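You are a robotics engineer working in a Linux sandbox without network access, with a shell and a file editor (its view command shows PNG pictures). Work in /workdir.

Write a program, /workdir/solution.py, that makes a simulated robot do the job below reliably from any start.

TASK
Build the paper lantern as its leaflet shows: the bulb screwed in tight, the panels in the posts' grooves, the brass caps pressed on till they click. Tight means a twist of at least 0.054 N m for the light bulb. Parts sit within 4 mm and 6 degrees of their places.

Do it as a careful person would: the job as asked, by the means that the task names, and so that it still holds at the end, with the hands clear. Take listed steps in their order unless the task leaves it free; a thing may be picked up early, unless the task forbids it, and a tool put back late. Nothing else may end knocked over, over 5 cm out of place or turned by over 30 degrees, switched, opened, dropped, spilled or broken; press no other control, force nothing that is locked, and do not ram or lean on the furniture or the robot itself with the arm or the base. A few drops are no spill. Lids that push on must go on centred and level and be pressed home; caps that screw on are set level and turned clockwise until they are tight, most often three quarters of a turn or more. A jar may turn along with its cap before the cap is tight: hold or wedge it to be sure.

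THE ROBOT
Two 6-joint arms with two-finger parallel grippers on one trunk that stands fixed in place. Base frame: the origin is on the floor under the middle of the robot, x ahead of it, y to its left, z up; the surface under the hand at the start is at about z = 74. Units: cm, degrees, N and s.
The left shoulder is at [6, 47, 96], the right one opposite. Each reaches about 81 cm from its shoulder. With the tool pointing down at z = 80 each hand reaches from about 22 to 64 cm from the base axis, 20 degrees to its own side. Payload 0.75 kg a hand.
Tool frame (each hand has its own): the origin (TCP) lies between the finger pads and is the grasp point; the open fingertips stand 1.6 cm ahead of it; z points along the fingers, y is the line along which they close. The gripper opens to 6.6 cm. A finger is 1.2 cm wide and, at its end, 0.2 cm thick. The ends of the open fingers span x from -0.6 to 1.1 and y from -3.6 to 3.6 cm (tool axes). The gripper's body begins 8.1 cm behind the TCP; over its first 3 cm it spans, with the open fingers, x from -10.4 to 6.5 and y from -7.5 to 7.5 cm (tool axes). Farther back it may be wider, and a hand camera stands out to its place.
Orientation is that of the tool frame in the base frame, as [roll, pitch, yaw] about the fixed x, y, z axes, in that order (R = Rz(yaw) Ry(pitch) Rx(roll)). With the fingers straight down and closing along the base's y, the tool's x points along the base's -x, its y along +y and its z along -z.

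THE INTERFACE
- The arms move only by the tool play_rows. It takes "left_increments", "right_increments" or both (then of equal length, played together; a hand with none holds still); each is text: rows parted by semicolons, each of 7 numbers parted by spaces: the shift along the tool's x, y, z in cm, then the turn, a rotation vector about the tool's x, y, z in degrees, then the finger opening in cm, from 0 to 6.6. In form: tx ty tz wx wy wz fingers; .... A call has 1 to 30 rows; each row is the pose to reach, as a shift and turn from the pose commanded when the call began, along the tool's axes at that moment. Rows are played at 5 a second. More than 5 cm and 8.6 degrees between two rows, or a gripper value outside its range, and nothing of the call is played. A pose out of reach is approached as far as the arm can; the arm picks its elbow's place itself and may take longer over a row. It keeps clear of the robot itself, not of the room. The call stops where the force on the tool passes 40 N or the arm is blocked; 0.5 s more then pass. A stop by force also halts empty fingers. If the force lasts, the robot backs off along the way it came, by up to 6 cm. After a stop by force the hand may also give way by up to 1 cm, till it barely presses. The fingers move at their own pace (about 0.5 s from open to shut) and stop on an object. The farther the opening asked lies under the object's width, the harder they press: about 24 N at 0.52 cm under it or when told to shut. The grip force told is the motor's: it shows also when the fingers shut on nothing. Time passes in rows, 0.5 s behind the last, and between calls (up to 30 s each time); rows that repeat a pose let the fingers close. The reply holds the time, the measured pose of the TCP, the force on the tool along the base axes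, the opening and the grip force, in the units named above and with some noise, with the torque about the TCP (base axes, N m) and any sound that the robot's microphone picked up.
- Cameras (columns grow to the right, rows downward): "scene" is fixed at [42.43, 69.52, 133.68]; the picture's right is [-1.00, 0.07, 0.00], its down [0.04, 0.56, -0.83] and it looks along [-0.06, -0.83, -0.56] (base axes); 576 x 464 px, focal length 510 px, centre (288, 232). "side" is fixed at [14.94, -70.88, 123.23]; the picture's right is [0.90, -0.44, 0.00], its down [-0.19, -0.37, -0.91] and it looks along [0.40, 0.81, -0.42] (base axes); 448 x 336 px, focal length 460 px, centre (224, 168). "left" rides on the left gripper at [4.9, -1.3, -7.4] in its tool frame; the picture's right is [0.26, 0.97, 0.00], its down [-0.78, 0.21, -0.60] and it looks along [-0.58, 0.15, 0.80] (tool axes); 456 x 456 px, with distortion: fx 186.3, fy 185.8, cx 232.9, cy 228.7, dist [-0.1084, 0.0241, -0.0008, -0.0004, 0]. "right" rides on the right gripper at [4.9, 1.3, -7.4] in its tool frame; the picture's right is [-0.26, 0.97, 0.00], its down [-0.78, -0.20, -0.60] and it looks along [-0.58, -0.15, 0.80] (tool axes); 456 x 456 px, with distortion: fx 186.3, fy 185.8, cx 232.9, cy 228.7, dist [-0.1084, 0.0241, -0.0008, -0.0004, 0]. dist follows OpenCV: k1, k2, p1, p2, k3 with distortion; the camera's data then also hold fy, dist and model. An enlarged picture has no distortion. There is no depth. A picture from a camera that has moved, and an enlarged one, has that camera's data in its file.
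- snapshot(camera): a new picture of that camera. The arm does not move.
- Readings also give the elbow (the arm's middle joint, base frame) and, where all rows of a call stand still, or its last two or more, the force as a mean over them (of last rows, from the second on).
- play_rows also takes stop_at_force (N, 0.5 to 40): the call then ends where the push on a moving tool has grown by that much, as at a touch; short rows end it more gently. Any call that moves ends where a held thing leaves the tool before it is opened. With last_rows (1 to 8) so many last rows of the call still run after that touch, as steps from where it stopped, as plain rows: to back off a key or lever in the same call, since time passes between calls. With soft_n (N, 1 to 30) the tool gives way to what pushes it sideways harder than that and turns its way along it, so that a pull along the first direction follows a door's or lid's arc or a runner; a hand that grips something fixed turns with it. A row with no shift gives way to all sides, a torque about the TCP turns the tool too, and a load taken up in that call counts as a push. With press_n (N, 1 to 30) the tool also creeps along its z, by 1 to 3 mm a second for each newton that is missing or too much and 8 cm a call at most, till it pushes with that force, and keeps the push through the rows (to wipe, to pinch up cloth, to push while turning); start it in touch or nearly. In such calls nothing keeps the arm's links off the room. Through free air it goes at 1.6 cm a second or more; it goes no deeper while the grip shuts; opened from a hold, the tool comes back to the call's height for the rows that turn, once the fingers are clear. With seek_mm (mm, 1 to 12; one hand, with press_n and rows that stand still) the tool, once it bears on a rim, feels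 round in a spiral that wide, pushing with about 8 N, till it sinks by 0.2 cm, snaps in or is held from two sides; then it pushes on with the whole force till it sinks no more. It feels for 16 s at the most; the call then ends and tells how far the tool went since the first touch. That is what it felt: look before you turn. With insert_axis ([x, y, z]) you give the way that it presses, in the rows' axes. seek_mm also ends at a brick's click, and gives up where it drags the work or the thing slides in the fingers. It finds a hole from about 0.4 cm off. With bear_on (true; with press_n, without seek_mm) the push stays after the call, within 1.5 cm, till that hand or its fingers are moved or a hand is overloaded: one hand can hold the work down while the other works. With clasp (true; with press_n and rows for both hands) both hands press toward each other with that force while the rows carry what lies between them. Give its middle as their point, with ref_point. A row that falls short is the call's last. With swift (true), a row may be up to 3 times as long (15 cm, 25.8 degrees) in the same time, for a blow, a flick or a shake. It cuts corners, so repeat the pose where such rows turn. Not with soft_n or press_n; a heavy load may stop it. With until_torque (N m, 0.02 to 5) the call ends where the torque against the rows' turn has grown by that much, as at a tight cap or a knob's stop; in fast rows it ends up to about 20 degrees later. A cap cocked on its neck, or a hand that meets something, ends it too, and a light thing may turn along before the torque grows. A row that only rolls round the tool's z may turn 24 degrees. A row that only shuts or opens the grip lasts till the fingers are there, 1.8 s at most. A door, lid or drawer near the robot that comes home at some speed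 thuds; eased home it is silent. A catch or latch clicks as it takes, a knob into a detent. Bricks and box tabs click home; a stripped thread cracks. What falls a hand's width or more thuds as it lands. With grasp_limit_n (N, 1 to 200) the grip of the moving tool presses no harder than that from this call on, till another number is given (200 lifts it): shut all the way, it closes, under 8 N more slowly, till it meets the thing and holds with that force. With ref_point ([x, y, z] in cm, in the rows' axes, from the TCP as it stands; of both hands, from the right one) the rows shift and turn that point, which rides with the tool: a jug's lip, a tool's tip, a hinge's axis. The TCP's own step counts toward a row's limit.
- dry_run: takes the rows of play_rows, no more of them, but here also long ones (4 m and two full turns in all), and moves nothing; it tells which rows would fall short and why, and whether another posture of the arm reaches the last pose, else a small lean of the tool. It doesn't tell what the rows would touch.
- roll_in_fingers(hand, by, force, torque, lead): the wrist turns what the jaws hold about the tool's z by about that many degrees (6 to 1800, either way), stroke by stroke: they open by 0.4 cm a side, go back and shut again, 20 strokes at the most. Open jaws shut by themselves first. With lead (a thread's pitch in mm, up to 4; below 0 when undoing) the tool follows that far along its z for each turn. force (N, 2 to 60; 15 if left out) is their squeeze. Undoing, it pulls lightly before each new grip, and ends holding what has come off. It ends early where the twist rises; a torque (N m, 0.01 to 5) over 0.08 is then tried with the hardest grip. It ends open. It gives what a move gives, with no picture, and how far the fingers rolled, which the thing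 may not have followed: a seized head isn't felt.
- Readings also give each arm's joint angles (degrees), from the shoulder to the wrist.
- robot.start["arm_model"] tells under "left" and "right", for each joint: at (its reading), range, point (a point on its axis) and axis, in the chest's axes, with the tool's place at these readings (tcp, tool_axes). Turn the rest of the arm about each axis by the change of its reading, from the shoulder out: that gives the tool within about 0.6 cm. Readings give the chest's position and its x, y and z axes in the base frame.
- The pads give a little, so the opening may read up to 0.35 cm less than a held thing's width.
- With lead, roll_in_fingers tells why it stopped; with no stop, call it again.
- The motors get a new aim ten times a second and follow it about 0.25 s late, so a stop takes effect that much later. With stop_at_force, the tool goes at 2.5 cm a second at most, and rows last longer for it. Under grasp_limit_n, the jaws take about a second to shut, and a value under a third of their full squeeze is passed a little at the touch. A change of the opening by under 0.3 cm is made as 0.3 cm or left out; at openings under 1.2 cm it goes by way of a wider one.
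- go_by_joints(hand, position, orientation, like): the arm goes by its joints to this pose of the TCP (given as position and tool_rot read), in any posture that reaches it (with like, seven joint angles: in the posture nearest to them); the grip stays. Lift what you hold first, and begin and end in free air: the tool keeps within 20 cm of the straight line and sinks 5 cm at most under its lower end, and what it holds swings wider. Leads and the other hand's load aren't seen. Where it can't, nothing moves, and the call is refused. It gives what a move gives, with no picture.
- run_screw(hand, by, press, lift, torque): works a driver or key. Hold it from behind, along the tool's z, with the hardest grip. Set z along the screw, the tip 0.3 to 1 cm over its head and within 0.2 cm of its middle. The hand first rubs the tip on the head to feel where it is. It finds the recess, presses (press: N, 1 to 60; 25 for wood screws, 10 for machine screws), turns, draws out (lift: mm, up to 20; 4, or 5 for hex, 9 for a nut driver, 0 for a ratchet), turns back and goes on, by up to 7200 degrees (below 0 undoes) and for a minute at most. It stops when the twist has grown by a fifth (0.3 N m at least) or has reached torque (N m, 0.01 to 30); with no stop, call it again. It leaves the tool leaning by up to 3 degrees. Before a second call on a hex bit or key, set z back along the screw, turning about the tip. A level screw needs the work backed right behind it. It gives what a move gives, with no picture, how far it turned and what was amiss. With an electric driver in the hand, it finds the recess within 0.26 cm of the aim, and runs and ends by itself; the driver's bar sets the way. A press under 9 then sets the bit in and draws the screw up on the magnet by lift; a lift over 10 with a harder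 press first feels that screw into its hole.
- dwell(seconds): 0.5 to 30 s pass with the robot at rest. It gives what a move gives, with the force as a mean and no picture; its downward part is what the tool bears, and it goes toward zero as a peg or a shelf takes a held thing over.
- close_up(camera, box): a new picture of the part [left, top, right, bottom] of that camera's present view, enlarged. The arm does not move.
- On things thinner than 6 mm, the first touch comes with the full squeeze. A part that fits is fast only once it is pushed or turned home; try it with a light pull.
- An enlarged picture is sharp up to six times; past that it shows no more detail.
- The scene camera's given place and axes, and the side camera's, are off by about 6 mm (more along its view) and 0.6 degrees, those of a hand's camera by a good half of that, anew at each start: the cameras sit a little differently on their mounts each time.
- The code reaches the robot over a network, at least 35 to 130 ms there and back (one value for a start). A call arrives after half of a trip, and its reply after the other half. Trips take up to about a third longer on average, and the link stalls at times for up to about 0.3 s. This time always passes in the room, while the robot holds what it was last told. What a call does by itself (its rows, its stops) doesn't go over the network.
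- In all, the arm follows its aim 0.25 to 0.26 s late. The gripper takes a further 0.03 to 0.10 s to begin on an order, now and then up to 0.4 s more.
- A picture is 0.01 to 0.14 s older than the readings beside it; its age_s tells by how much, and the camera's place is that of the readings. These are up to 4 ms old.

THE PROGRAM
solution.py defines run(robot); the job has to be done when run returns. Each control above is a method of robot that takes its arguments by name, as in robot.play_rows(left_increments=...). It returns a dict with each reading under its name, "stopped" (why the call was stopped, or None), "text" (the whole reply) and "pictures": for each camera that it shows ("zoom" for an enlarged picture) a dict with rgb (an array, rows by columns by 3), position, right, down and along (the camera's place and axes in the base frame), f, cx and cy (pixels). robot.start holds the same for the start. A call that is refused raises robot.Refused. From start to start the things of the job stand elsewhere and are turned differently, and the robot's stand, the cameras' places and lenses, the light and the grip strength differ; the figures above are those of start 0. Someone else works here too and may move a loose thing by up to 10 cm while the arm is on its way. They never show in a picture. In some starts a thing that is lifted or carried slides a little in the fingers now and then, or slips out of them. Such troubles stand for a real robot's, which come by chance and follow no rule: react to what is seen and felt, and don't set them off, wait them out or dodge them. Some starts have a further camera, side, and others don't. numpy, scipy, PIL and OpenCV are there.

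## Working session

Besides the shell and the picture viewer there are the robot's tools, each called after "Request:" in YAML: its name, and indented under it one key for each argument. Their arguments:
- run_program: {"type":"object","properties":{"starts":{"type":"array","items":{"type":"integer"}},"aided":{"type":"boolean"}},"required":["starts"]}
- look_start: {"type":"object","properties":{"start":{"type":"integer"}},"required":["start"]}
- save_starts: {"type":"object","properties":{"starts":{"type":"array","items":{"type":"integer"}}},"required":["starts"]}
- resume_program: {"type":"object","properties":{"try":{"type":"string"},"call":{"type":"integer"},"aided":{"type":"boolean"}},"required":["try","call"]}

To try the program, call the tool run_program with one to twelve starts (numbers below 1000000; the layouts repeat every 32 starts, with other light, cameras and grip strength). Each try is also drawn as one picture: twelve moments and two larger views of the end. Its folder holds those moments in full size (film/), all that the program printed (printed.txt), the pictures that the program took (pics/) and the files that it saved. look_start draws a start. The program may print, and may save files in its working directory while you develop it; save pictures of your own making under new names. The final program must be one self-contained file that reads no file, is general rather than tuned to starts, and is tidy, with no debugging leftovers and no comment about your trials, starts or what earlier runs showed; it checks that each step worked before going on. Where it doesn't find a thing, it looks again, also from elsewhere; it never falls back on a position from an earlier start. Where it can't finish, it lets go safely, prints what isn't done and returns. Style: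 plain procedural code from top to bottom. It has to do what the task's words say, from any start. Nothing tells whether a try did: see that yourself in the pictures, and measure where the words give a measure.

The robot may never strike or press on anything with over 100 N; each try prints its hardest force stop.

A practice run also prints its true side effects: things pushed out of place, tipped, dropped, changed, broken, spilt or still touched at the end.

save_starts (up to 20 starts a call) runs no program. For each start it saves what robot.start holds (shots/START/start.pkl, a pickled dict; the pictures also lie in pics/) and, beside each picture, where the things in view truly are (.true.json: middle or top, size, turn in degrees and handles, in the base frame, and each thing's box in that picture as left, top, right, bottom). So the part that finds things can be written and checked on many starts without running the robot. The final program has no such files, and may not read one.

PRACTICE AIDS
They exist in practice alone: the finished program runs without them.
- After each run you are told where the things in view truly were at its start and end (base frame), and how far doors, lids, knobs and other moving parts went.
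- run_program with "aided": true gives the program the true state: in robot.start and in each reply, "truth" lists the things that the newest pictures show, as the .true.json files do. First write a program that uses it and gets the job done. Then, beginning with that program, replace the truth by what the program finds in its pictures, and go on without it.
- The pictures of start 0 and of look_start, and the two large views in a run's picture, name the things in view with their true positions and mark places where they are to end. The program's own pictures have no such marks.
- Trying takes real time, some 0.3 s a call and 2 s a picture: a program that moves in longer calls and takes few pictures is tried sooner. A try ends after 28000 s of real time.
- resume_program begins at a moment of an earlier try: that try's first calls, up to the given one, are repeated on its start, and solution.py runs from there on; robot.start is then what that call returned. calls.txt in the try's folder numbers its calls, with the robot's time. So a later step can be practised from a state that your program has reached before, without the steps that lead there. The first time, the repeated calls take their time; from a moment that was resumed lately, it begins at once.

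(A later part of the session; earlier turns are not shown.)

Request:
run_program:
  starts: [32,33,34,36,37,39,41,42,43,44,45,46]

```text
start 32: the program ran to its end; ended at 1113 s after 638 calls; force stops 0; side effects: none; picture: runs/032_start32/film.png
truly, at the start (base frame, cm): lantern base middle [49.4, 0.5, 76.4], turned 94.0 degrees; lantern post middle [35.5, 23.3, 82.8], turned -90.0 degrees; lantern post middle [35.5, 18.1, 82.8], turned 90.0 degrees; lantern post middle [35.5, 12.9, 82.8], turned 0.0 degrees; lantern post middle [35.5, 7.7, 82.8], turned -90.0 degrees; paper panel middle [47.3, 20.0, 81.1], turned -90.0 degrees; paper panel middle [51.7, 20.0, 81.1], turned -90.0 degrees; paper panel middle [55.3, 20.0, 81.1], turned -90.0 degrees; paper panel middle [59.7, 20.0, 81.1], turned -90.0 degrees; lantern top frame middle [54.3, -17.5, 76.3], turned -88.0 degrees; light bulb middle [41.3, -21.4, 75.5], turned 72.0 degrees; brass post cap middle [32.6, 1.3, 74.8], turned -7.0 degrees; brass post cap middle [42.9, 22.5, 74.8], turned 21.0 degrees; brass post cap middle [29.8, -8.8, 74.8], turned 36.0 degrees; brass post cap middle [62.2, -6.9, 74.8], turned -163.0 degrees; yellow valve middle [36.6, -29.3, 78.2], turned -90.0 degrees
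truly, at the end (base frame, cm): lantern base middle [45.6, 5.3, 76.4], turned 89.0 degrees; lantern post middle [51.1, 10.6, 83.6], turned 179.0 degrees; lantern post middle [50.9, -0.2, 83.6], turned 89.0 degrees; lantern post middle [40.1, 0.0, 83.6], turned -1.0 degrees; lantern post middle [40.3, 10.8, 83.6], turned -91.0 degrees; paper panel middle [40.2, 5.4, 83.5], turned -92.0 degrees; paper panel middle [45.7, 10.7, 83.5], turned -1.0 degrees; paper panel middle [51.0, 5.2, 83.5], turned -91.0 degrees; paper panel middle [45.4, -0.2, 83.5], turned -1.0 degrees; lantern top frame middle [45.6, 5.3, 92.6], turned 89.0 degrees; light bulb middle [45.6, 5.3, 80.7], turned -102.0 degrees; brass post cap middle [50.9, -0.2, 92.7], turned -93.0 degrees; brass post cap middle [51.1, 10.6, 92.7], turned 79.0 degrees; brass post cap middle [40.0, 0.0, 92.7], turned -150.0 degrees; brass post cap middle [40.3, 10.8, 92.7], turned -76.0 degrees; tube shield middle [36.6, -34.8, 78.3], turned 90.0 degrees
The lantern is built.

start 33: the program ran to its end; ended at 1339 s after 729 calls; force stops 1, the hardest at 44 N; side effects: none; picture: runs/032_start33/film.png
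truly, at the start (base frame, cm): lantern base middle [54.1, -18.1, 76.4], turned -177.0 degrees; lantern post middle [35.5, 3.3, 82.8], turned -90.0 degrees; lantern post middle [35.5, -1.9, 82.8], turned 90.0 degrees; lantern post middle [35.5, -7.1, 82.8], turned 0.0 degrees; lantern post middle [35.5, -12.3, 82.8], turned -90.0 degrees; paper panel middle [47.3, 0.0, 81.1], turned -90.0 degrees; paper panel middle [51.7, 0.0, 81.1], turned -90.0 degrees; paper panel middle [55.3, 0.0, 81.1], turned -90.0 degrees; paper panel middle [59.7, 0.0, 81.1], turned -90.0 degrees; lantern top frame middle [55.1, -36.9, 76.3], turned -112.0 degrees; light bulb middle [31.8, -36.8, 75.5], turned 71.0 degrees; brass post cap middle [43.0, -27.9, 74.8], turned -53.0 degrees; brass post cap middle [41.8, 6.1, 74.8], turned 105.0 degrees; brass post cap middle [38.3, -30.0, 74.8], turned -10.0 degrees; brass post cap middle [37.3, -18.5, 74.8], turned -93.0 degrees; orange cassette case middle [44.8, 65.2, 79.8], turned -90.0 degrees
truly, at the end (base frame, cm): lantern base middle [47.3, -16.8, 76.4], turned -179.0 degrees; lantern post middle [42.1, -22.4, 83.6], turned 1.0 degrees; lantern post middle [52.6, -11.3, 83.6], turned -179.0 degrees; lantern post middle [52.9, -22.1, 83.6], turned 91.0 degrees; lantern post middle [41.8, -11.5, 83.6], turned -89.0 degrees; paper panel middle [47.4, -22.2, 83.5], turned -179.0 degrees; paper panel middle [47.2, -11.4, 83.5], turned -179.0 degrees; paper panel middle [52.8, -16.7, 83.5], turned -88.0 degrees; paper panel middle [42.0, -17.0, 83.5], turned -88.0 degrees; lantern top frame middle [47.3, -16.8, 92.6], turned -89.0 degrees; light bulb middle [47.3, -16.8, 80.7], turned -49.0 degrees; brass post cap middle [53.0,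 -22.2, 92.8], turned 159.0 degrees; brass post cap middle [41.8, -11.5, 92.7], turned 34.0 degrees; brass post cap middle [52.6, -11.3, 92.8], turned -89.0 degrees; brass post cap middle [42.1, -22.4, 92.8], turned 112.0 degrees; carousel column middle [33.5, 43.0, 77.6], turned 90.0 degrees
Trouble: bulb is no longer in the hand.
Trouble: cap 3 is not where it was.
Trouble: cap 4 is not where it was.
Trouble: cap 4 is no longer in the hand.
Trouble: cap 4 is not where it was.
The lantern is built.

start 34: the program ran to its end; ended at 1271 s after 740 calls; force stops 0; side effects: none; picture: runs/032_start34/film.png
truly, at the start (base frame, cm): lantern base middle [49.7, 3.8, 76.4], turned 143.0 degrees; lantern post middle [35.5, 23.3, 82.8], turned -90.0 degrees; lantern post middle [35.5, 18.1, 82.8], turned 90.0 degrees; lantern post middle [35.5, 12.9, 82.8], turned 0.0 degrees; lantern post middle [35.5, 7.7, 82.8], turned -90.0 degrees; paper panel middle [47.3, 20.0, 81.1], turned -90.0 degrees; paper panel middle [51.7, 20.0, 81.1], turned -90.0 degrees; paper panel middle [55.3, 20.0, 81.1], turned -90.0 degrees; paper panel middle [59.7, 20.0, 81.1], turned -90.0 degrees; lantern top frame middle [52.0, -16.2, 76.3], turned -97.0 degrees; light bulb middle [39.2, -13.3, 75.5], turned -69.0 degrees; brass post cap middle [31.2, -12.1, 74.8], turned 54.0 degrees; brass post cap middle [40.0, -20.6, 74.8], turned 67.0 degrees; brass post cap middle [62.8, -3.3, 74.8], turned -24.0 degrees; brass post cap middle [30.6, -4.7, 74.8], turned 25.0 degrees; yellow valve middle [36.6, -29.3, 78.2], turned -90.0 degrees
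truly, at the end (base frame, cm): lantern base middle [46.1, 6.3, 76.4], turned -179.0 degrees; lantern post middle [51.4, 11.8, 83.6], turned -179.0 degrees; lantern post middle [51.6, 1.0, 83.6], turned 91.0 degrees; lantern post middle [40.6, 11.7, 83.6], turned -89.0 degrees; lantern post middle [40.8, 0.8, 83.6], turned 1.0 degrees; paper panel middle [40.7, 6.2, 83.5], turned -89.0 degrees; paper panel middle [51.5, 6.4, 83.5], turned -89.0 degrees; paper panel middle [45.9, 11.8, 83.5], turned 1.0 degrees; paper panel middle [46.1, 0.9, 83.5], turned 1.0 degrees; lantern top frame middle [46.1, 6.3, 92.6], turned -89.0 degrees; light bulb middle [46.1, 6.3, 80.7], turned -95.0 degrees; brass post cap middle [40.8, 0.8, 92.7], turned -84.0 degrees; brass post cap middle [51.6, 1.0, 92.7], turned -133.0 degrees; brass post cap middle [51.4, 11.8, 92.7], turned 118.0 degrees; brass post cap middle [40.5, 11.7, 92.7], turned -136.0 degrees; tube shield middle [36.6, -34.8, 78.3], turned 90.0 degrees
Trouble: cap 1 is not where it was.
The lantern is built.

start 36: the program ran to its end; ended at 1301 s after 724 calls; force stops 1, the hardest at 40 N; side effects: none; picture: runs/032_start36/film.png
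truly, at the start (base frame, cm): lantern base middle [47.7, 3.8, 76.4], turned -102.0 degrees; lantern post middle [35.5, 23.3, 82.8], turned -90.0 degrees; lantern post middle [35.5, 18.1, 82.8], turned 90.0 degrees; lantern post middle [35.5, 12.9, 82.8], turned 0.0 degrees; lantern post middle [35.5, 7.7, 82.8], turned -90.0 degrees; paper panel middle [47.3, 20.0, 81.1], turned -90.0 degrees; paper panel middle [51.7, 20.0, 81.1], turned -90.0 degrees; paper panel middle [55.3, 20.0, 81.1], turned -90.0 degrees; paper panel middle [59.7, 20.0, 81.1], turned -90.0 degrees; lantern top frame middle [48.7, -15.7, 76.3], turned -4.0 degrees; light bulb middle [60.3, 6.6, 75.5], turned -100.0 degrees; brass post cap middle [42.1, 23.9, 74.8], turned 54.0 degrees; brass post cap middle [32.2, -0.8, 74.8], turned 5.0 degrees; brass post cap middle [30.7, 3.2, 74.8], turned 84.0 degrees; brass post cap middle [34.1, -11.6, 74.8], turned 112.0 degrees; carousel platter middle [49.5, 41.5, 76.3], turned -90.0 degrees
truly, at the end (base frame, cm): lantern base middle [45.4, 5.5, 76.4], turned -92.0 degrees; lantern post middle [51.0, 10.8, 83.6], turned 179.0 degrees; lantern post middle [50.7, -0.1, 83.6], turned 89.0 degrees; lantern post middle [39.9, 0.3, 83.6], turned -1.0 degrees; lantern post middle [40.2, 11.1, 83.6], turned -91.0 degrees; paper panel middle [45.3, 0.1, 83.5], turned -1.0 degrees; paper panel middle [40.0, 5.7, 83.5], turned -91.0 degrees; paper panel middle [45.6, 10.9, 83.5], turned -2.0 degrees; paper panel middle [50.8, 5.3, 83.5], turned -91.0 degrees; lantern top frame middle [45.4, 5.5, 92.6], turned 89.0 degrees; brass post cap middle [51.0, 10.7, 92.7], turned 76.0 degrees; brass post cap middle [39.9, 0.3, 92.7], turned 148.0 degrees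; brass post cap middle [50.7, -0.1, 92.7], turned -12.0 degrees; brass post cap middle [40.2, 11.1, 92.7], turned -111.0 degrees; tube shield middle [36.6, -34.8, 78.3], turned 90.0 degrees; yellow valve middle [36.6, -29.3, 78.2], turned -90.0 degrees
Trouble: cap 3 is not at its seat.
The lantern is built.

start 37: the program ran to its end; ended at 1067 s after 587 calls; force stops 0; side effects: none; picture: runs/032_start37/film.png
truly, at the start (base frame, cm): lantern base middle [47.5, 8.6, 76.4], turned 99.0 degrees; lantern post middle [35.5, 28.3, 82.8], turned -90.0 degrees; lantern post middle [35.5, 23.1, 82.8], turned 90.0 degrees; lantern post middle [35.5, 17.9, 82.8], turned 0.0 degrees; lantern post middle [35.5, 12.7, 82.8], turned -90.0 degrees; paper panel middle [47.3, 25.0, 81.1], turned -90.0 degrees; paper panel middle [51.7, 25.0, 81.1], turned -90.0 degrees; paper panel middle [55.3, 25.0, 81.1], turned -90.0 degrees; paper panel middle [59.7, 25.0, 81.1], turned -90.0 degrees; lantern top frame middle [50.4, -13.1, 76.3], turned -177.0 degrees; light bulb middle [61.4, -4.5, 75.5], turned -105.0 degrees; brass post cap middle [67.2, 8.1, 74.8], turned 142.0 degrees; brass post cap middle [33.9, -4.3, 74.8], turned 4.0 degrees; brass post cap middle [29.9, 25.1, 74.8], turned 36.0 degrees; brass post cap middle [43.3, 20.2, 74.8], turned 136.0 degrees; yellow valve middle [36.6, -24.2, 78.2], turned -90.0 degrees
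truly, at the end (base frame, cm): lantern base middle [45.3, 5.8, 76.4], turned 90.0 degrees; lantern post middle [50.7, 11.3, 83.6], turned -180.0 degrees; lantern post middle [50.7, 0.5, 83.6], turned 90.0 degrees; lantern post middle [40.0, 0.4, 83.6], turned 0.0 degrees; lantern post middle [39.9, 11.2, 83.6], turned -90.0 degrees; paper panel middle [39.9, 5.8, 83.5], turned -90.0 degrees; paper panel middle [45.4, 11.3, 83.5], turned -180.0 degrees; paper panel middle [50.8, 5.8, 83.5], turned -90.0 degrees; paper panel middle [45.3, 0.5, 83.5], turned 0.0 degrees; lantern top frame middle [45.3, 5.8, 92.6], turned -89.0 degrees; light bulb middle [45.3, 5.8, 80.7], turned -169.0 degrees; brass post cap middle [40.0, 0.4, 92.7], turned 164.0 degrees; brass post cap middle [50.7, 0.5, 92.7], turned -104.0 degrees; brass post cap middle [50.7, 11.3, 92.7], turned 44.0 degrees; brass post cap middle [39.9, 11.2, 92.7], turned 101.0 degrees; tube shield middle [36.6, -29.7, 78.3], turned 90.0 degrees
The lantern is built.

start 39: the program ran to its end; ended at 1218 s after 686 calls; force stops 0; side effects: none; picture: runs/032_start39/film.png
truly, at the start (base frame, cm): lantern base middle [53.5, -0.7, 76.4], turned -102.0 degrees; lantern post middle [30.5, 18.3, 82.8], turned -90.0 degrees; lantern post middle [30.5, 13.1, 82.8], turned 90.0 degrees; lantern post middle [30.5, 7.9, 82.8], turned 0.0 degrees; lantern post middle [30.5, 2.7, 82.8], turned -90.0 degrees; paper panel middle [42.3, 15.0, 81.1], turned -90.0 degrees; paper panel middle [46.7, 15.0, 81.1], turned -90.0 degrees; paper panel middle [50.3, 15.0, 81.1], turned -90.0 degrees; paper panel middle [54.7, 15.0, 81.1], turned -90.0 degrees; lantern top frame middle [53.0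, -18.8, 76.3], turned 165.0 degrees; light bulb middle [38.1, -6.9, 75.5], turned -29.0 degrees; brass post cap middle [26.0, -10.4, 74.8], turned -139.0 degrees; brass post cap middle [39.4, -21.5, 74.8], turned -105.0 degrees; brass post cap middle [54.7, -31.3, 74.8], turned 137.0 degrees; brass post cap middle [36.8, -27.0, 74.8], turned -16.0 degrees; yellow valve middle [31.6, -34.3, 78.2], turned -90.0 degrees
truly, at the end (base frame, cm): lantern base middle [40.6, 1.3, 76.4], turned -92.0 degrees; lantern post middle [35.0, -3.9, 83.6], turned -1.0 degrees; lantern post middle [46.2, 6.6, 83.6], turned 178.0 degrees; lantern post middle [45.8, -4.2, 83.6], turned 88.0 degrees; lantern post middle [35.3, 6.9, 83.6], turned -92.0 degrees; paper panel middle [40.7, 6.8, 83.5], turned -2.0 degrees; paper panel middle [35.2, 1.5, 83.5], turned -91.0 degrees; paper panel middle [46.0, 1.1, 83.5], turned -92.0 degrees; paper panel middle [40.4, -4.1, 83.5], turned -2.0 degrees; lantern top frame middle [40.6, 1.3, 92.6], turned -91.0 degrees; light bulb middle [40.6, 1.3, 80.7], turned -79.0 degrees; brass post cap middle [46.2, 6.6, 92.7], turned -100.0 degrees; brass post cap middle [35.3, 6.9, 92.7], turned 179.0 degrees; brass post cap middle [35.0, -3.9, 92.7], turned -135.0 degrees; brass post cap middle [45.8, -4.2, 92.7], turned -91.0 degrees; yellow valve middle [31.6, -34.3, 78.2], turned -90.0 degrees
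Trouble: base is not where it was.
Trouble: frame is no longer in the hand.
The lantern is built.

start 41: the program ran to its end; ended at 1090 s after 593 calls; force stops 0; side effects: none; picture: runs/032_start41/film.png
truly, at the start (base frame, cm): lantern base middle [56.0, -16.3, 76.4], turned -125.0 degrees; lantern post middle [35.5, 3.3, 82.8], turned -90.0 degrees; lantern post middle [35.5, -1.9, 82.8], turned 90.0 degrees; lantern post middle [35.5, -7.1, 82.8], turned 0.0 degrees; lantern post middle [35.5, -12.3, 82.8], turned -90.0 degrees; paper panel middle [47.3, 0.0, 81.1], turned -90.0 degrees; paper panel middle [51.7, 0.0, 81.1], turned -90.0 degrees; paper panel middle [55.3, 0.0, 81.1], turned -90.0 degrees; paper panel middle [59.7, 0.0, 81.1], turned -90.0 degrees; lantern top frame middle [52.6, -35.4, 76.3], turned -96.0 degrees; light bulb middle [38.5, -26.8, 75.5], turned -121.0 degrees; brass post cap middle [41.8, -11.8, 74.8], turned -69.0 degrees; brass post cap middle [42.4, 5.2, 74.8], turned -109.0 degrees; brass post cap middle [34.2, 11.9, 74.8], turned 117.0 degrees; brass post cap middle [42.2, -1.0, 74.8], turned 20.0 degrees; orange cassette case middle [44.8, 65.2, 79.8], turned -90.0 degrees
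truly, at the end (base frame, cm): lantern base middle [36.4, -25.8, 76.4], turned -108.0 degrees; lantern post middle [33.0, -19.0, 83.6], turned -108.0 degrees; lantern post middle [29.6, -29.2, 83.6], turned -18.0 degrees; lantern post middle [43.2, -22.4, 83.6], turned 162.0 degrees; lantern post middle [39.8, -32.6, 83.6], turned 72.0 degrees; paper panel middle [38.0, -20.7, 83.5], turned -18.0 degrees; paper panel middle [31.3, -24.1, 83.5], turned -108.0 degrees; paper panel middle [41.4, -27.5, 83.5], turned -108.0 degrees; paper panel middle [34.6, -31.0, 83.5], turned 162.0 degrees; lantern top frame middle [36.3, -25.8, 92.6], turned 162.0 degrees; light bulb middle [36.4, -25.8, 80.7], turned -31.0 degrees; brass post cap middle [43.2, -22.4, 92.7], turned 131.0 degrees; brass post cap middle [29.6, -29.3, 92.7], turned 163.0 degrees; brass post cap middle [33.0, -19.0, 92.7], turned 105.0 degrees; brass post cap middle [39.8, -32.6, 92.7], turned -73.0 degrees
The lantern is built.

start 42: the program ran to its end; ended at 1785 s after 781 calls; force stops 0; side effects: none; picture: runs/032_start42/film.png
truly, at the start (base frame, cm): lantern base middle [47.3, 0.6, 76.4], turned -175.0 degrees; lantern post middle [30.5, 18.3, 82.8], turned -90.0 degrees; lantern post middle [30.5, 13.1, 82.8], turned 90.0 degrees; lantern post middle [30.5, 7.9, 82.8], turned 0.0 degrees; lantern post middle [30.5, 2.7, 82.8], turned -90.0 degrees; paper panel middle [42.3, 15.0, 81.1], turned -90.0 degrees; paper panel middle [46.7, 15.0, 81.1], turned -90.0 degrees; paper panel middle [50.3, 15.0, 81.1], turned -90.0 degrees; paper panel middle [54.7, 15.0, 81.1], turned -90.0 degrees; lantern top frame middle [47.6, -21.9, 76.3], turned -19.0 degrees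; light bulb middle [31.4, -8.0, 75.5], turned -84.0 degrees; brass post cap middle [30.0, 26.5, 74.8], turned -31.0 degrees; brass post cap middle [35.3, 5.5, 74.8], turned -87.0 degrees; brass post cap middle [37.6, -10.4, 74.8], turned 99.0 degrees; brass post cap middle [53.8, -10.2, 74.8], turned -179.0 degrees; yellow valve middle [31.6, -34.3, 78.2], turned -90.0 degrees
truly, at the end (base frame, cm): lantern base middle [29.9, -10.8, 76.4], turned 180.0 degrees; lantern post middle [24.6, -5.4, 83.6], turned -91.0 degrees; lantern post middle [24.5, -16.2, 83.6], turned -1.0 degrees; lantern post middle [35.3, -16.3, 83.6], turned 90.0 degrees; lantern post middle [35.3, -5.5, 83.6], turned 179.0 degrees; paper panel middle [29.9, -16.2, 83.5], turned 180.0 degrees; paper panel middle [24.5, -10.8, 83.5], turned -90.0 degrees; paper panel middle [29.9, -5.4, 83.5], turned 0.0 degrees; paper panel middle [35.3, -10.8, 83.5], turned -90.0 degrees; lantern top frame middle [29.9, -10.8, 92.6], turned 179.0 degrees; light bulb middle [29.9, -10.8, 80.7], turned 13.0 degrees; brass post cap middle [42.0, 6.0, 74.8], turned 89.0 degrees; brass post cap middle [24.5, -16.2, 92.7], turned 136.0 degrees; brass post cap middle [35.3, -5.5, 92.7], turned 133.0 degrees; brass post cap middle [24.6, -5.4, 92.7], turned 153.0 degrees; yellow valve middle [31.6, -34.3, 78.2], turned -90.0 degrees
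Trouble: cap 3 is not where it was.
Trouble: cap 3 is not where it was.
Trouble: cap 3 is not where it was.
Trouble: cap 3 is not where it was.
Trouble: cap 3 is not where it was.
Trouble: cap 3 is not where it was.
Trouble: cap 3 is not where it was.
Stopped: a step has failed again and again.
Not done: cap.

start 43: the program ran to its end; ended at 913 s after 494 calls; force stops 0; side effects: lantern panel is still touched; picture: runs/032_start43/film.png
truly, at the start (base frame, cm): lantern base middle [52.7, 3.0, 76.4], turned 27.0 degrees; lantern post middle [35.5, 23.3, 82.8], turned -90.0 degrees; lantern post middle [35.5, 18.1, 82.8], turned 90.0 degrees; lantern post middle [35.5, 12.9, 82.8], turned 0.0 degrees; lantern post middle [35.5, 7.7, 82.8], turned -90.0 degrees; paper panel middle [47.3, 20.0, 81.1], turned -90.0 degrees; paper panel middle [51.7, 20.0, 81.1], turned -90.0 degrees; paper panel middle [55.3, 20.0, 81.1], turned -90.0 degrees; paper panel middle [59.7, 20.0, 81.1], turned -90.0 degrees; lantern top frame middle [58.6, -17.8, 76.3], turned -104.0 degrees; light bulb middle [31.4, -21.2, 75.5], turned -94.0 degrees; brass post cap middle [43.3, -9.9, 74.8], turned -25.0 degrees; brass post cap middle [34.1, -9.7, 74.8], turned -156.0 degrees; brass post cap middle [40.7, 1.0, 74.8], turned -93.0 degrees; brass post cap middle [44.3, -21.7, 74.8], turned -77.0 degrees; yellow valve middle [36.6, -29.3, 78.2], turned -90.0 degrees
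truly, at the end (base frame, cm): lantern base middle [45.2, 6.5, 76.4], turned 3.0 degrees; lantern post middle [50.4, 12.2, 83.6], turned -178.0 degrees; lantern post middle [50.8, 1.4, 83.6], turned 93.0 degrees; lantern post middle [39.6, 11.7, 83.6], turned -87.0 degrees; lantern post middle [40.1, 0.9, 83.6], turned 3.0 degrees; paper panel middle [17.2, 31.9, 121.7], turned -55.0 degrees; paper panel middle [44.9, 12.0, 83.5], turned 2.0 degrees; paper panel middle [39.8, 6.2, 83.5], turned -87.0 degrees; paper panel middle [59.7, 20.0, 81.1], turned -90.0 degrees; lantern top frame middle [58.6, -17.8, 76.3], turned -104.0 degrees; light bulb middle [45.2, 6.5, 80.7], turned -68.0 degrees; brass post cap middle [43.3, -9.9, 74.8], turned -25.0 degrees; brass post cap middle [34.1, -9.7, 74.8], turned -156.0 degrees; brass post cap middle [30.5, -1.1, 74.8], turned -149.0 degrees; brass post cap middle [44.3, -21.7, 74.8], turned -77.0 degrees; tube shield middle [36.6, -34.8, 78.3], turned 90.0 degrees
Trouble: the base has moved.
Trouble: panel 1 is held so that it cannot be put anywhere.
Trouble: panel 1 is held so that it cannot be put anywhere.
Trouble: panel 1 is held so that it cannot be put anywhere.
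Trouble: panel 1 is held so that it cannot be put anywhere.
Trouble: panel 1 is held so that it cannot be put anywhere.
Trouble: panel 1 is held so that it cannot be put anywhere.
Stopped: a step has failed again and again.
Stopped: the place for panel 1 is taken.
Not done: panel, frame, cap.

start 44: the program ran to its end; ended at 1104 s after 586 calls; force stops 0; side effects: none; picture: runs/032_start44/film.png
truly, at the start (base frame, cm): lantern base middle [51.8, -2.5, 76.4], turned 150.0 degrees; lantern post middle [30.5, 18.3, 82.8], turned -90.0 degrees; lantern post middle [30.5, 13.1, 82.8], turned 90.0 degrees; lantern post middle [30.5, 7.9, 82.8], turned 0.0 degrees; lantern post middle [30.5, 2.7, 82.8], turned -90.0 degrees; paper panel middle [42.3, 15.0, 81.1], turned -90.0 degrees; paper panel middle [46.7, 15.0, 81.1], turned -90.0 degrees; paper panel middle [50.3, 15.0, 81.1], turned -90.0 degrees; paper panel middle [54.7, 15.0, 81.1], turned -90.0 degrees; lantern top frame middle [54.6, -23.7, 76.3], turned -98.0 degrees; light bulb middle [36.7, -28.1, 75.5], turned -79.0 degrees; brass post cap middle [36.0, 8.3, 74.8], turned 7.0 degrees; brass post cap middle [32.1, -17.7, 74.8], turned 87.0 degrees; brass post cap middle [36.4, -0.3, 74.8], turned -51.0 degrees; brass post cap middle [35.2, -9.4, 74.8], turned 171.0 degrees; yellow valve middle [31.6, -34.2, 78.2], turned -90.0 degrees
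truly, at the end (base frame, cm): lantern base middle [39.9, -5.3, 76.4], turned 179.0 degrees; lantern post middle [34.3, -10.6, 83.6], turned -1.0 degrees; lantern post middle [45.4, 0.0, 83.6], turned 179.0 degrees; lantern post middle [45.2, -10.8, 83.6], turned 89.0 degrees; lantern post middle [34.6, 0.3, 83.6], turned -92.0 degrees; paper panel middle [39.7, -10.7, 83.5], turned 179.0 degrees; paper panel middle [34.5, -5.2, 83.5], turned -91.0 degrees; paper panel middle [45.3, -5.5, 83.5], turned -91.0 degrees; paper panel middle [40.0, 0.1, 83.5], turned -2.0 degrees; lantern top frame middle [39.9, -5.2, 92.6], turned 89.0 degrees; light bulb middle [39.9, -5.3, 80.7], turned -69.0 degrees; brass post cap middle [34.6, 0.3, 92.7], turned 65.0 degrees; brass post cap middle [45.2, -10.8, 92.7], turned -73.0 degrees; brass post cap middle [34.3, -10.6, 92.7], turned -18.0 degrees; brass post cap middle [45.4, 0.0, 92.7], turned -78.0 degrees; yellow valve middle [31.6, -34.2, 78.2], turned -90.0 degrees
The lantern is built.

start 45: the program ran to its end; ended at 1155 s after 625 calls; force stops 0; side effects: none; picture: runs/032_start45/film.png
truly, at the start (base frame, cm): lantern base middle [50.0, -0.4, 76.4], turned 179.0 degrees; lantern post middle [35.5, 23.3, 82.8], turned -90.0 degrees; lantern post middle [35.5, 18.1, 82.8], turned 90.0 degrees; lantern post middle [35.5, 12.9, 82.8], turned 0.0 degrees; lantern post middle [35.5, 7.7, 82.8], turned -90.0 degrees; paper panel middle [47.3, 20.0, 81.1], turned -90.0 degrees; paper panel middle [51.7, 20.0, 81.1], turned -90.0 degrees; paper panel middle [55.3, 20.0, 81.1], turned -90.0 degrees; paper panel middle [59.7, 20.0, 81.1], turned -90.0 degrees; lantern top frame middle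 [53.1, -17.3, 76.3], turned 9.0 degrees; light bulb middle [29.3, -25.6, 75.5], turned -150.0 degrees; brass post cap middle [30.6, 0.2, 74.8], turned 121.0 degrees; brass post cap middle [37.6, 1.0, 74.8], turned 24.0 degrees; brass post cap middle [28.3, 15.4, 74.8], turned 30.0 degrees; brass post cap middle [62.3, -5.6, 74.8], turned 78.0 degrees; yellow valve middle [36.6, -29.3, 78.2], turned -90.0 degrees
truly, at the end (base frame, cm): lantern base middle [45.8, 6.4, 76.4], turned 180.0 degrees; lantern post middle [51.3, 11.7, 83.6], turned 179.0 degrees; lantern post middle [51.1, 1.0, 83.6], turned 90.0 degrees; lantern post middle [40.5, 11.8, 83.6], turned -90.0 degrees; lantern post middle [40.4, 1.0, 83.6], turned 0.0 degrees; paper panel middle [45.7, 1.0, 83.5], turned 0.0 degrees; paper panel middle [40.4, 6.4, 83.5], turned -90.0 degrees; paper panel middle [45.8, 11.8, 83.5], turned 0.0 degrees; paper panel middle [51.2, 6.4, 83.5], turned -91.0 degrees; lantern top frame middle [45.8, 6.4, 92.6], turned 90.0 degrees; light bulb middle [45.8, 6.4, 80.7], turned -74.0 degrees; brass post cap middle [51.3, 11.7, 92.7], turned 88.0 degrees; brass post cap middle [40.4, 1.0, 92.7], turned 180.0 degrees; brass post cap middle [40.5, 11.8, 92.7], turned 152.0 degrees; brass post cap middle [51.1, 1.0, 92.7], turned -93.0 degrees; tube shield middle [36.6, -34.8, 78.3], turned 90.0 degrees
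The lantern is built.

start 46: the program ran to its end; ended at 1336 s after 703 calls; force stops 1, the hardest at 48 N; side effects: none; picture: runs/032_start46/film.png
truly, at the start (base frame, cm): lantern base middle [48.0, -2.2, 76.4], turned -92.0 degrees; lantern post middle [30.5, 18.3, 82.8], turned -90.0 degrees; lantern post middle [30.5, 13.1, 82.8], turned 90.0 degrees; lantern post middle [30.5, 7.9, 82.8], turned 0.0 degrees; lantern post middle [30.5, 2.7, 82.8], turned -90.0 degrees; paper panel middle [42.3, 15.0, 81.1], turned -90.0 degrees; paper panel middle [46.7, 15.0, 81.1], turned -90.0 degrees; paper panel middle [50.3, 15.0, 81.1], turned -90.0 degrees; paper panel middle [54.7, 15.0, 81.1], turned -90.0 degrees; lantern top frame middle [52.6, -21.3, 76.3], turned -173.0 degrees; light bulb middle [39.5, -24.4, 75.5], turned -67.0 degrees; brass post cap middle [27.9, 32.7, 74.8], turned 4.0 degrees; brass post cap middle [30.9, -5.8, 74.8], turned 115.0 degrees; brass post cap middle [60.6, 0.8, 74.8], turned 99.0 degrees; brass post cap middle [31.2, -17.9, 74.8], turned -138.0 degrees; white valve middle [37.2, -34.3, 78.2], turned -90.0 degrees
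truly, at the end (base frame, cm): lantern base middle [38.6, -6.7, 76.4], turned -122.0 degrees; lantern post middle [36.9, 0.7, 83.6], turned -122.0 degrees; lantern post middle [31.1, -8.4, 83.6], turned -32.0 degrees; lantern post middle [46.0, -5.0, 83.6], turned 148.0 degrees; lantern post middle [40.3, -14.2, 83.6], turned 58.0 degrees; paper panel middle [43.2, -9.6, 83.5], turned -122.0 degrees; paper panel middle [41.4, -2.1, 83.5], turned -32.0 degrees; paper panel middle [34.0, -3.8, 83.5], turned -122.0 degrees; paper panel middle [35.7, -11.3, 83.5], turned -32.0 degrees; lantern top frame middle [38.5, -6.7, 92.6], turned 147.0 degrees; light bulb middle [38.6, -6.7, 80.7], turned -51.0 degrees; brass post cap middle [36.9, 0.7, 92.7], turned 58.0 degrees; brass post cap middle [31.0, -8.4, 92.7], turned 165.0 degrees; brass post cap middle [46.0, -5.0, 92.7], turned 72.0 degrees; brass post cap middle [40.3, -14.2, 92.7], turned -32.0 degrees; yellow valve middle [31.6, -34.3, 78.2], turned -90.0 degrees
Trouble: cap 4 is not where it was.
Trouble: cap 4 is not where it was.
Trouble: cap 4 is not where it was.
Trouble: cap 4 is not where it was.
Trouble: cap 4 is not where it was.
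The lantern is built.
```

```bash
cd /workdir; cat lg; for s in 32 33 34 36 37 39 41 42 44 45 46; do echo "== $s: $(grep -h 'cap_gap' runs/032_start$s/log.txt | sed -E 's/.*cap_gap (cap .) gap mm ([-0-9.]*) sd ([0-9.]*) snaps (.*)/\1:\2(\4)/' | tr '\n' ' ')"; done; ./mockshow /tmp/mock1.txt | cut -c1-330
```

```text
#!/bin/bash
# lg RUN [see] : the log of a run, without the ordinary sightings
for f in /workdir/runs/$1*/log.txt; do echo "== $f"; if [ -n "$2" ]; then cat $f; else awk '!/   see /||/REJECTED|WIDER/' $f; fi | sed 's/np.float64//g' | cut -c1-230; done
== 32: cap 3:0.12(1) cap 2:0.43(1) cap 4:0.46(1) cap 1:0.06(1) 
== 33: cap 1:0.07(1) cap 3:0.45(1) cap 2:0.24(1) cap 4:0.16(1) 
== 34: cap 3:0.44(1) cap 2:0.13(1) cap 1:0.23(1) cap 4:-0.37(1) 
== 36: cap 2:0.25(1) cap 4:0.36(1) cap 3:0.24(2) cap 1:0.10(1) 
== 37: cap 1:0.20(1) cap 4:0.27(1) cap 3:0.24(1) cap 2:0.36(1) 
== 39: cap 4:0.16(1) cap 3:0.59(1) cap 1:0.29(1) cap 2:0.72(1) 
== 41: cap 2:0.03(1) cap 1:0.90(1) cap 4:0.96(1) cap 3:0.33(1) 
== 42: cap 4:0.58(1) cap 1:0.16(1) cap 2:0.10(1) 
== 44: cap 1:0.12(1) cap 3:0.22(1) cap 2:0.21(1) cap 4:0.25(1) 
== 45: cap 1:0.08(1) cap 4:0.30(1) cap 3:0.43(1) cap 2:-0.23(1) 
== 46: cap 2:0.76(1) cap 1:0.47(1) cap 3:-0.05(1) cap 4:0.42(1) 
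5 t169 len3402 SITE (45.5,8.5|0) -26.9 t15 L:base(0,-156)>[46,8](0,159) R:bulb(42,44)>[35,1](42,119) stroke 180 L:cap 4(50,-53)*>(-40,-105) !! The lantern is built.
14 t647 len3591 SITE (40.5,-1.5|75) -29.8 t288 R:cap 2(-10,115)>[39,-18](-10,90) R:base(15,73)>[40,-1](15,60) stroke 180 R:cap 2(0,-45)>[46,-21](0,50) !! The lantern is built.
0 t73 len4106 SITE (45.5,6.5|0) -20.2 t23 R:base(30,79)>[46,7](30,75) R:bulb(1,-108)>[36,-5](1,-60) stroke 100 R:frame(10,92)>[50,-16](10,-180) R:cap 2(30,-7)>[39,-9](30,150) !! The lantern is built.
1 t201 len3249 SITE (45.5,-18.0|60) -41.7 t122 R:cap 1(50,72)>[30,-27](-40,150) R:base(0,-87)>[46,-18](0,-55) R:bulb(-21,-109)>[29,-39](-21,60) stroke 180 !! The lantern is built.
8 t140 len3039 SITE (47.0,-21.0|45) -34.4 t98 R:cap 3(50,127)>[30,-33](-40,-120) R:base(0,-118)>[47,-21](0,-140) stroke 180 !! The lantern is built.
9 t233 len3645 SITE (36.5,-27.0|75) -37.4 t112 R:frame(10,-96)>[59,-39](10,-120) R:bulb(-1,59)>[44,-44](-1,60) R:base(15,55)>[37,-27](15,75) stroke 180 R:cap 3(-10,20)>[54,-28](-10,60) !! The lantern is built.
10 t1028 len5798 SITE (33.0,-9.0|30) -37.9 t80 R:bulb(-1,96)>[55,-25](-1,-60) R:cap 3(0,-36)>[37,-27](0,140) R:base(30,65)>[33,-9](30,90) stroke 170 R:cap 3(0,180)>[57,-25](0,173) L:cap 1(10,-1)>[35,15](10,0) L:cap 1(0,0)>[43,6](0,-42) L:cap 1(0,180)>[39,15](0,-124) L:cap 1(0,45)>[39,14](0,2) L:cap 1(0,180)>[40,5](0,-31) !! Trou
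2 t80 len4402 SITE (45.5,6.5|0) -22.0 t18 L:base(15,-22)>[45,7](15,15) stroke 100 R:frame(10,83)>[53,-14](10,0) R:cap 1(10,-155)>[42,-10](10,120) R:cap 3(0,175)>[35,-6](0,-47) R:cap 4(50,51)>[48,-12](50,0) !! The lantern is built.
3 t102 len3608 SITE (40.5,1.5|0) -23.9 t50 R:bulb(-12,131)>[22,-9](-12,-133) R:base(45,94)>[40,2](45,75) stroke 110 R:cap 3(-30,121)>[43,-22](-30,150) !! The lantern is built.
4 t94 len3676 SITE (45.5,6.5|0) -24.3 t13 L:base(15,3)>[45,7](15,15) L:bulb(-30,-11)>[30,-9](-30,-61) stroke 100 R:cap 2(0,-149)>[42,-14](0,-60) !! The lantern is built.
6 t86 len4209 SITE (45.5,6.5|0) -21.0 t19 L:base(15,-14)>[45,6](15,15) stroke 100 R:frame(10,90)>[48,-10](10,0) R:cap 2(-10,75)>[32,-12](-10,0) R:cap 3(-10,-126)>[35,-12](-10,150) !! The lantern is built.
7 t168 len3746 SITE (40.5,1.5|0) -22.9 t96 R:bulb(-1,151)>[43,-14](-1,180) R:base(30,63)>[40,2](30,75) stroke 110 R:cap 2(0,-151)>[43,-18](0,45) R:cap 1(10,-154)>[49,-22](10,180) !! The lantern is built.
11 t91 len4243 SITE (45.5,6.5|0) -23.0 t23 R:cap 2(-10,87)>[30,0](-10,120) L:base(15,-48)>[45,6](15,-75) stroke 100 R:frame(20,76)>[59,-18](20,0) R:cap 4(0,-77)>[30,-8](0,-178) !! The lantern is built.
13 t76 len3670 SITE (45.5,6.5|0) -24.5 t18 L:cap 3(-30,24)>[31,-9](-30,-60) R:base(30,74)>[46,6](30,75) stroke 100 R:cap 4(-40,63)>[33,-8](-40,150) !! The lantern is built.
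15 t208 len4029 SITE (40.5,6.5|0) -16.5 t78 L:base(15,-96)>[40,7](15,-90) L:bulb(29,-4)>[33,-12](29,-70) stroke 110 R:frame(10,14)>[52,-16](10,0) R:cap 1(0,20)>[42,-14](0,160) !! The lantern is built.
```

```bash
cd /workdir; grep -n -E "=====|reply|!!|cap_gap|press tips|pressing_pose" runs/032_start33/log.txt | awk -F: '$1>0' | sed -n '/press_cap/,$p' | cut -c1-200 | head -90
```

```text
722:[519 976s] ===== press_cap cap 1
723:[519 976s]   -> pressing_pose right opening 0.65 x [ 0.71 -0.71 -0.  ] y [-0.68 -0.68 -0.26] z [ 0.18  0.18 -0.97]
725:[526 992s]   press tips mm [0.1 0.7 0.3] [ 53.04 -11.69  94.13] F [ 0.27  0.27 -1.45] read [-1.8 -1.5  4.8] w 0.76 0.10
726:[527 993s]   press tips mm [-0.3 -1.6 -0.2] [ 53.   -11.92  94.07] F [-0. -0. -5.] read [-2.7 -2.2  9.5] w 0.79 1.80
727:[528 993s]   press tips mm [-0.4 -1.8 -0.3] [ 53.02 -11.82  94.07] F [-0. -0. -8.] read [-6.4 -4.7  6.9] w 0.79 1.00
728:[529 994s]   press tips mm [-1.1 -2.6 -1.1] [ 52.95 -11.86  93.99] F [ -0.  -0. -11.] read [-3.4 -2.6 14.9] w 0.82 2.60
729:[530 995s]   press tips mm [-1.  -2.4 -1. ] [ 53.02 -11.77  94.  ] F [ -0.  -0. -14.] read [-4.3 -4.1 14.4] w 0.82 2.50
730:[531 996s]   press tips mm [-1.3 -2.5 -1.8] [ 53.01 -11.77  93.92] F [ -0.  -0. -17.] read [ 4.4  2.9 24.4] w 0.86 3.20
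731:[532 997s]    reply play_rows heard: snap
732:[532 997s]   press tips mm [-2.2 -3.  -1.8] [ 52.93 -11.81  93.92] F [ -0.  -0. -20.] read [ 8.5  6.  30.3] w 0.86 3.40
733:[533 999s]   press tips mm [2.1 2.8 5. ] [ 53.24 -11.48  94.6 ] F [0. 0. 0.] read [11.8  8.6  0.9] w 0.73 0.20
738:[537 1006s]   -> cap_gap cap 1 gap mm 0.07 sd 0.023 snaps 1
740:[537 1006s] ===== fit_next cap
763:[557 1040s] ===== press_cap cap 3
764:[557 1040s]   -> pressing_pose right opening 0.72 x [-0.5  -0.87 -0.  ] y [-0.87  0.5   0.  ] z [ 0.  0. -1.]
766:[563 1052s]   press tips mm [ 1.   0.1 -1.6] [ 53.38 -22.45  93.99] F [ 0.01 -0.   -1.5 ] read [4.4 3.2 8. ] w 0.73 3.00
767:[564 1053s]   press tips mm [-0.1  0.4 -1.8] [ 53.27 -22.42  93.96] F [-0. -0. -5.] read [-8.6 -4.5  6.1] w 0.73 2.10
768:[565 1054s]    reply play_rows heard: snap
769:[565 1054s]   press tips mm [ 0.4  1.  -3.6] [ 53.32 -22.39  93.79] F [-0. -0. -8.] read [ 8.3  4.3 15. ] w 0.79 4.30
770:[566 1056s]    reply play_rows stopped in row 4 (right hand): the held thing left the tool; the commanded pose is now the measured one
771:[567 1056s]   press tips mm [2.4 0.1 2.3] [ 53.52 -22.44  94.38] F [0. 0. 0.] read [-6.8 -3.4 -3.1] w 0.66 0.10
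776:[570 1058s]   -> cap_gap cap 3 gap mm 0.45 sd 0.019 snaps 1
778:[570 1058s] ===== fit_next cap
801:[594 1096s] ===== press_cap cap 2
802:[594 1096s]   -> pressing_pose right opening 0.72 x [-0.71 -0.71 -0.  ] y [-0.71  0.71  0.  ] z [ 0.  0. -1.]
804:[600 1106s]    reply play_rows heard: snap
805:[600 1106s]   press tips mm [0.6 1.3 0. ] [ 42.41 -22.15  94.13] F [-0.01  0.02 -1.5 ] read [-0.7 -0.9  7.1] w 0.73 0.10
806:[601 1107s]   press tips mm [ 0.5  1.2 -0.1] [ 42.4  -22.16  94.12] F [-0. -0. -5.] read [ 2.7  1.6 12. ] w 0.73 0.10
807:[602 1108s]   press tips mm [0.7 0.9 0.5] [ 42.42 -22.19  94.18] F [0. 0. 0.] read [ 2.   0.1 -1.4] w 0.73 0.00
812:[605 1110s]   -> cap_gap cap 2 gap mm 0.24 sd 0.018 snaps 1
814:[605 1110s] ===== fit_next cap
830:[625 1164s] !! Trouble: cap 4 is not where it was.
854:[645 1196s]    reply play_rows stopped in row 9 (left hand): the held thing left the tool; the commanded pose is now the measured one
856:[646 1197s] !! Trouble: cap 4 is no longer in the hand.
893:[667 1238s]    reply play_rows heard: pop, pop, pop
908:[682 1251s] !! Trouble: cap 4 is not where it was.
947:[713 1314s] ===== press_cap cap 4
948:[713 1314s]   -> pressing_pose right opening 0.75 x [-0.26 -0.97 -0.  ] y [-0.97  0.26  0.  ] z [ 0.  0. -1.]
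950:[722 1330s]   press tips mm [ 0.4 -0.9 -1.3] [ 41.7  -11.8   94.06] F [ 0.04 -0.01 -1.5 ] read [1.9 1.8 4.5] w 0.79 0.60
951:[723 1331s]    reply play_rows heard: snap
952:[723 1331s]   press tips mm [-0.4  0.6 -0.1] [ 41.62 -11.64  94.17] F [-0. -0. -5.] read [-3.3 -4.6  8.6] w 0.73 0.40
953:[724 1332s]   press tips mm [1.3 0.7 2.4] [ 41.79 -11.63  94.42] F [0. 0. 0.] read [ 3.5  3.1 -2.3] w 0.76 0.20
958:[727 1333s]   -> cap_gap cap 4 gap mm 0.16 sd 0.019 snaps 1
960:[729 1339s] !! The lantern is built.
```

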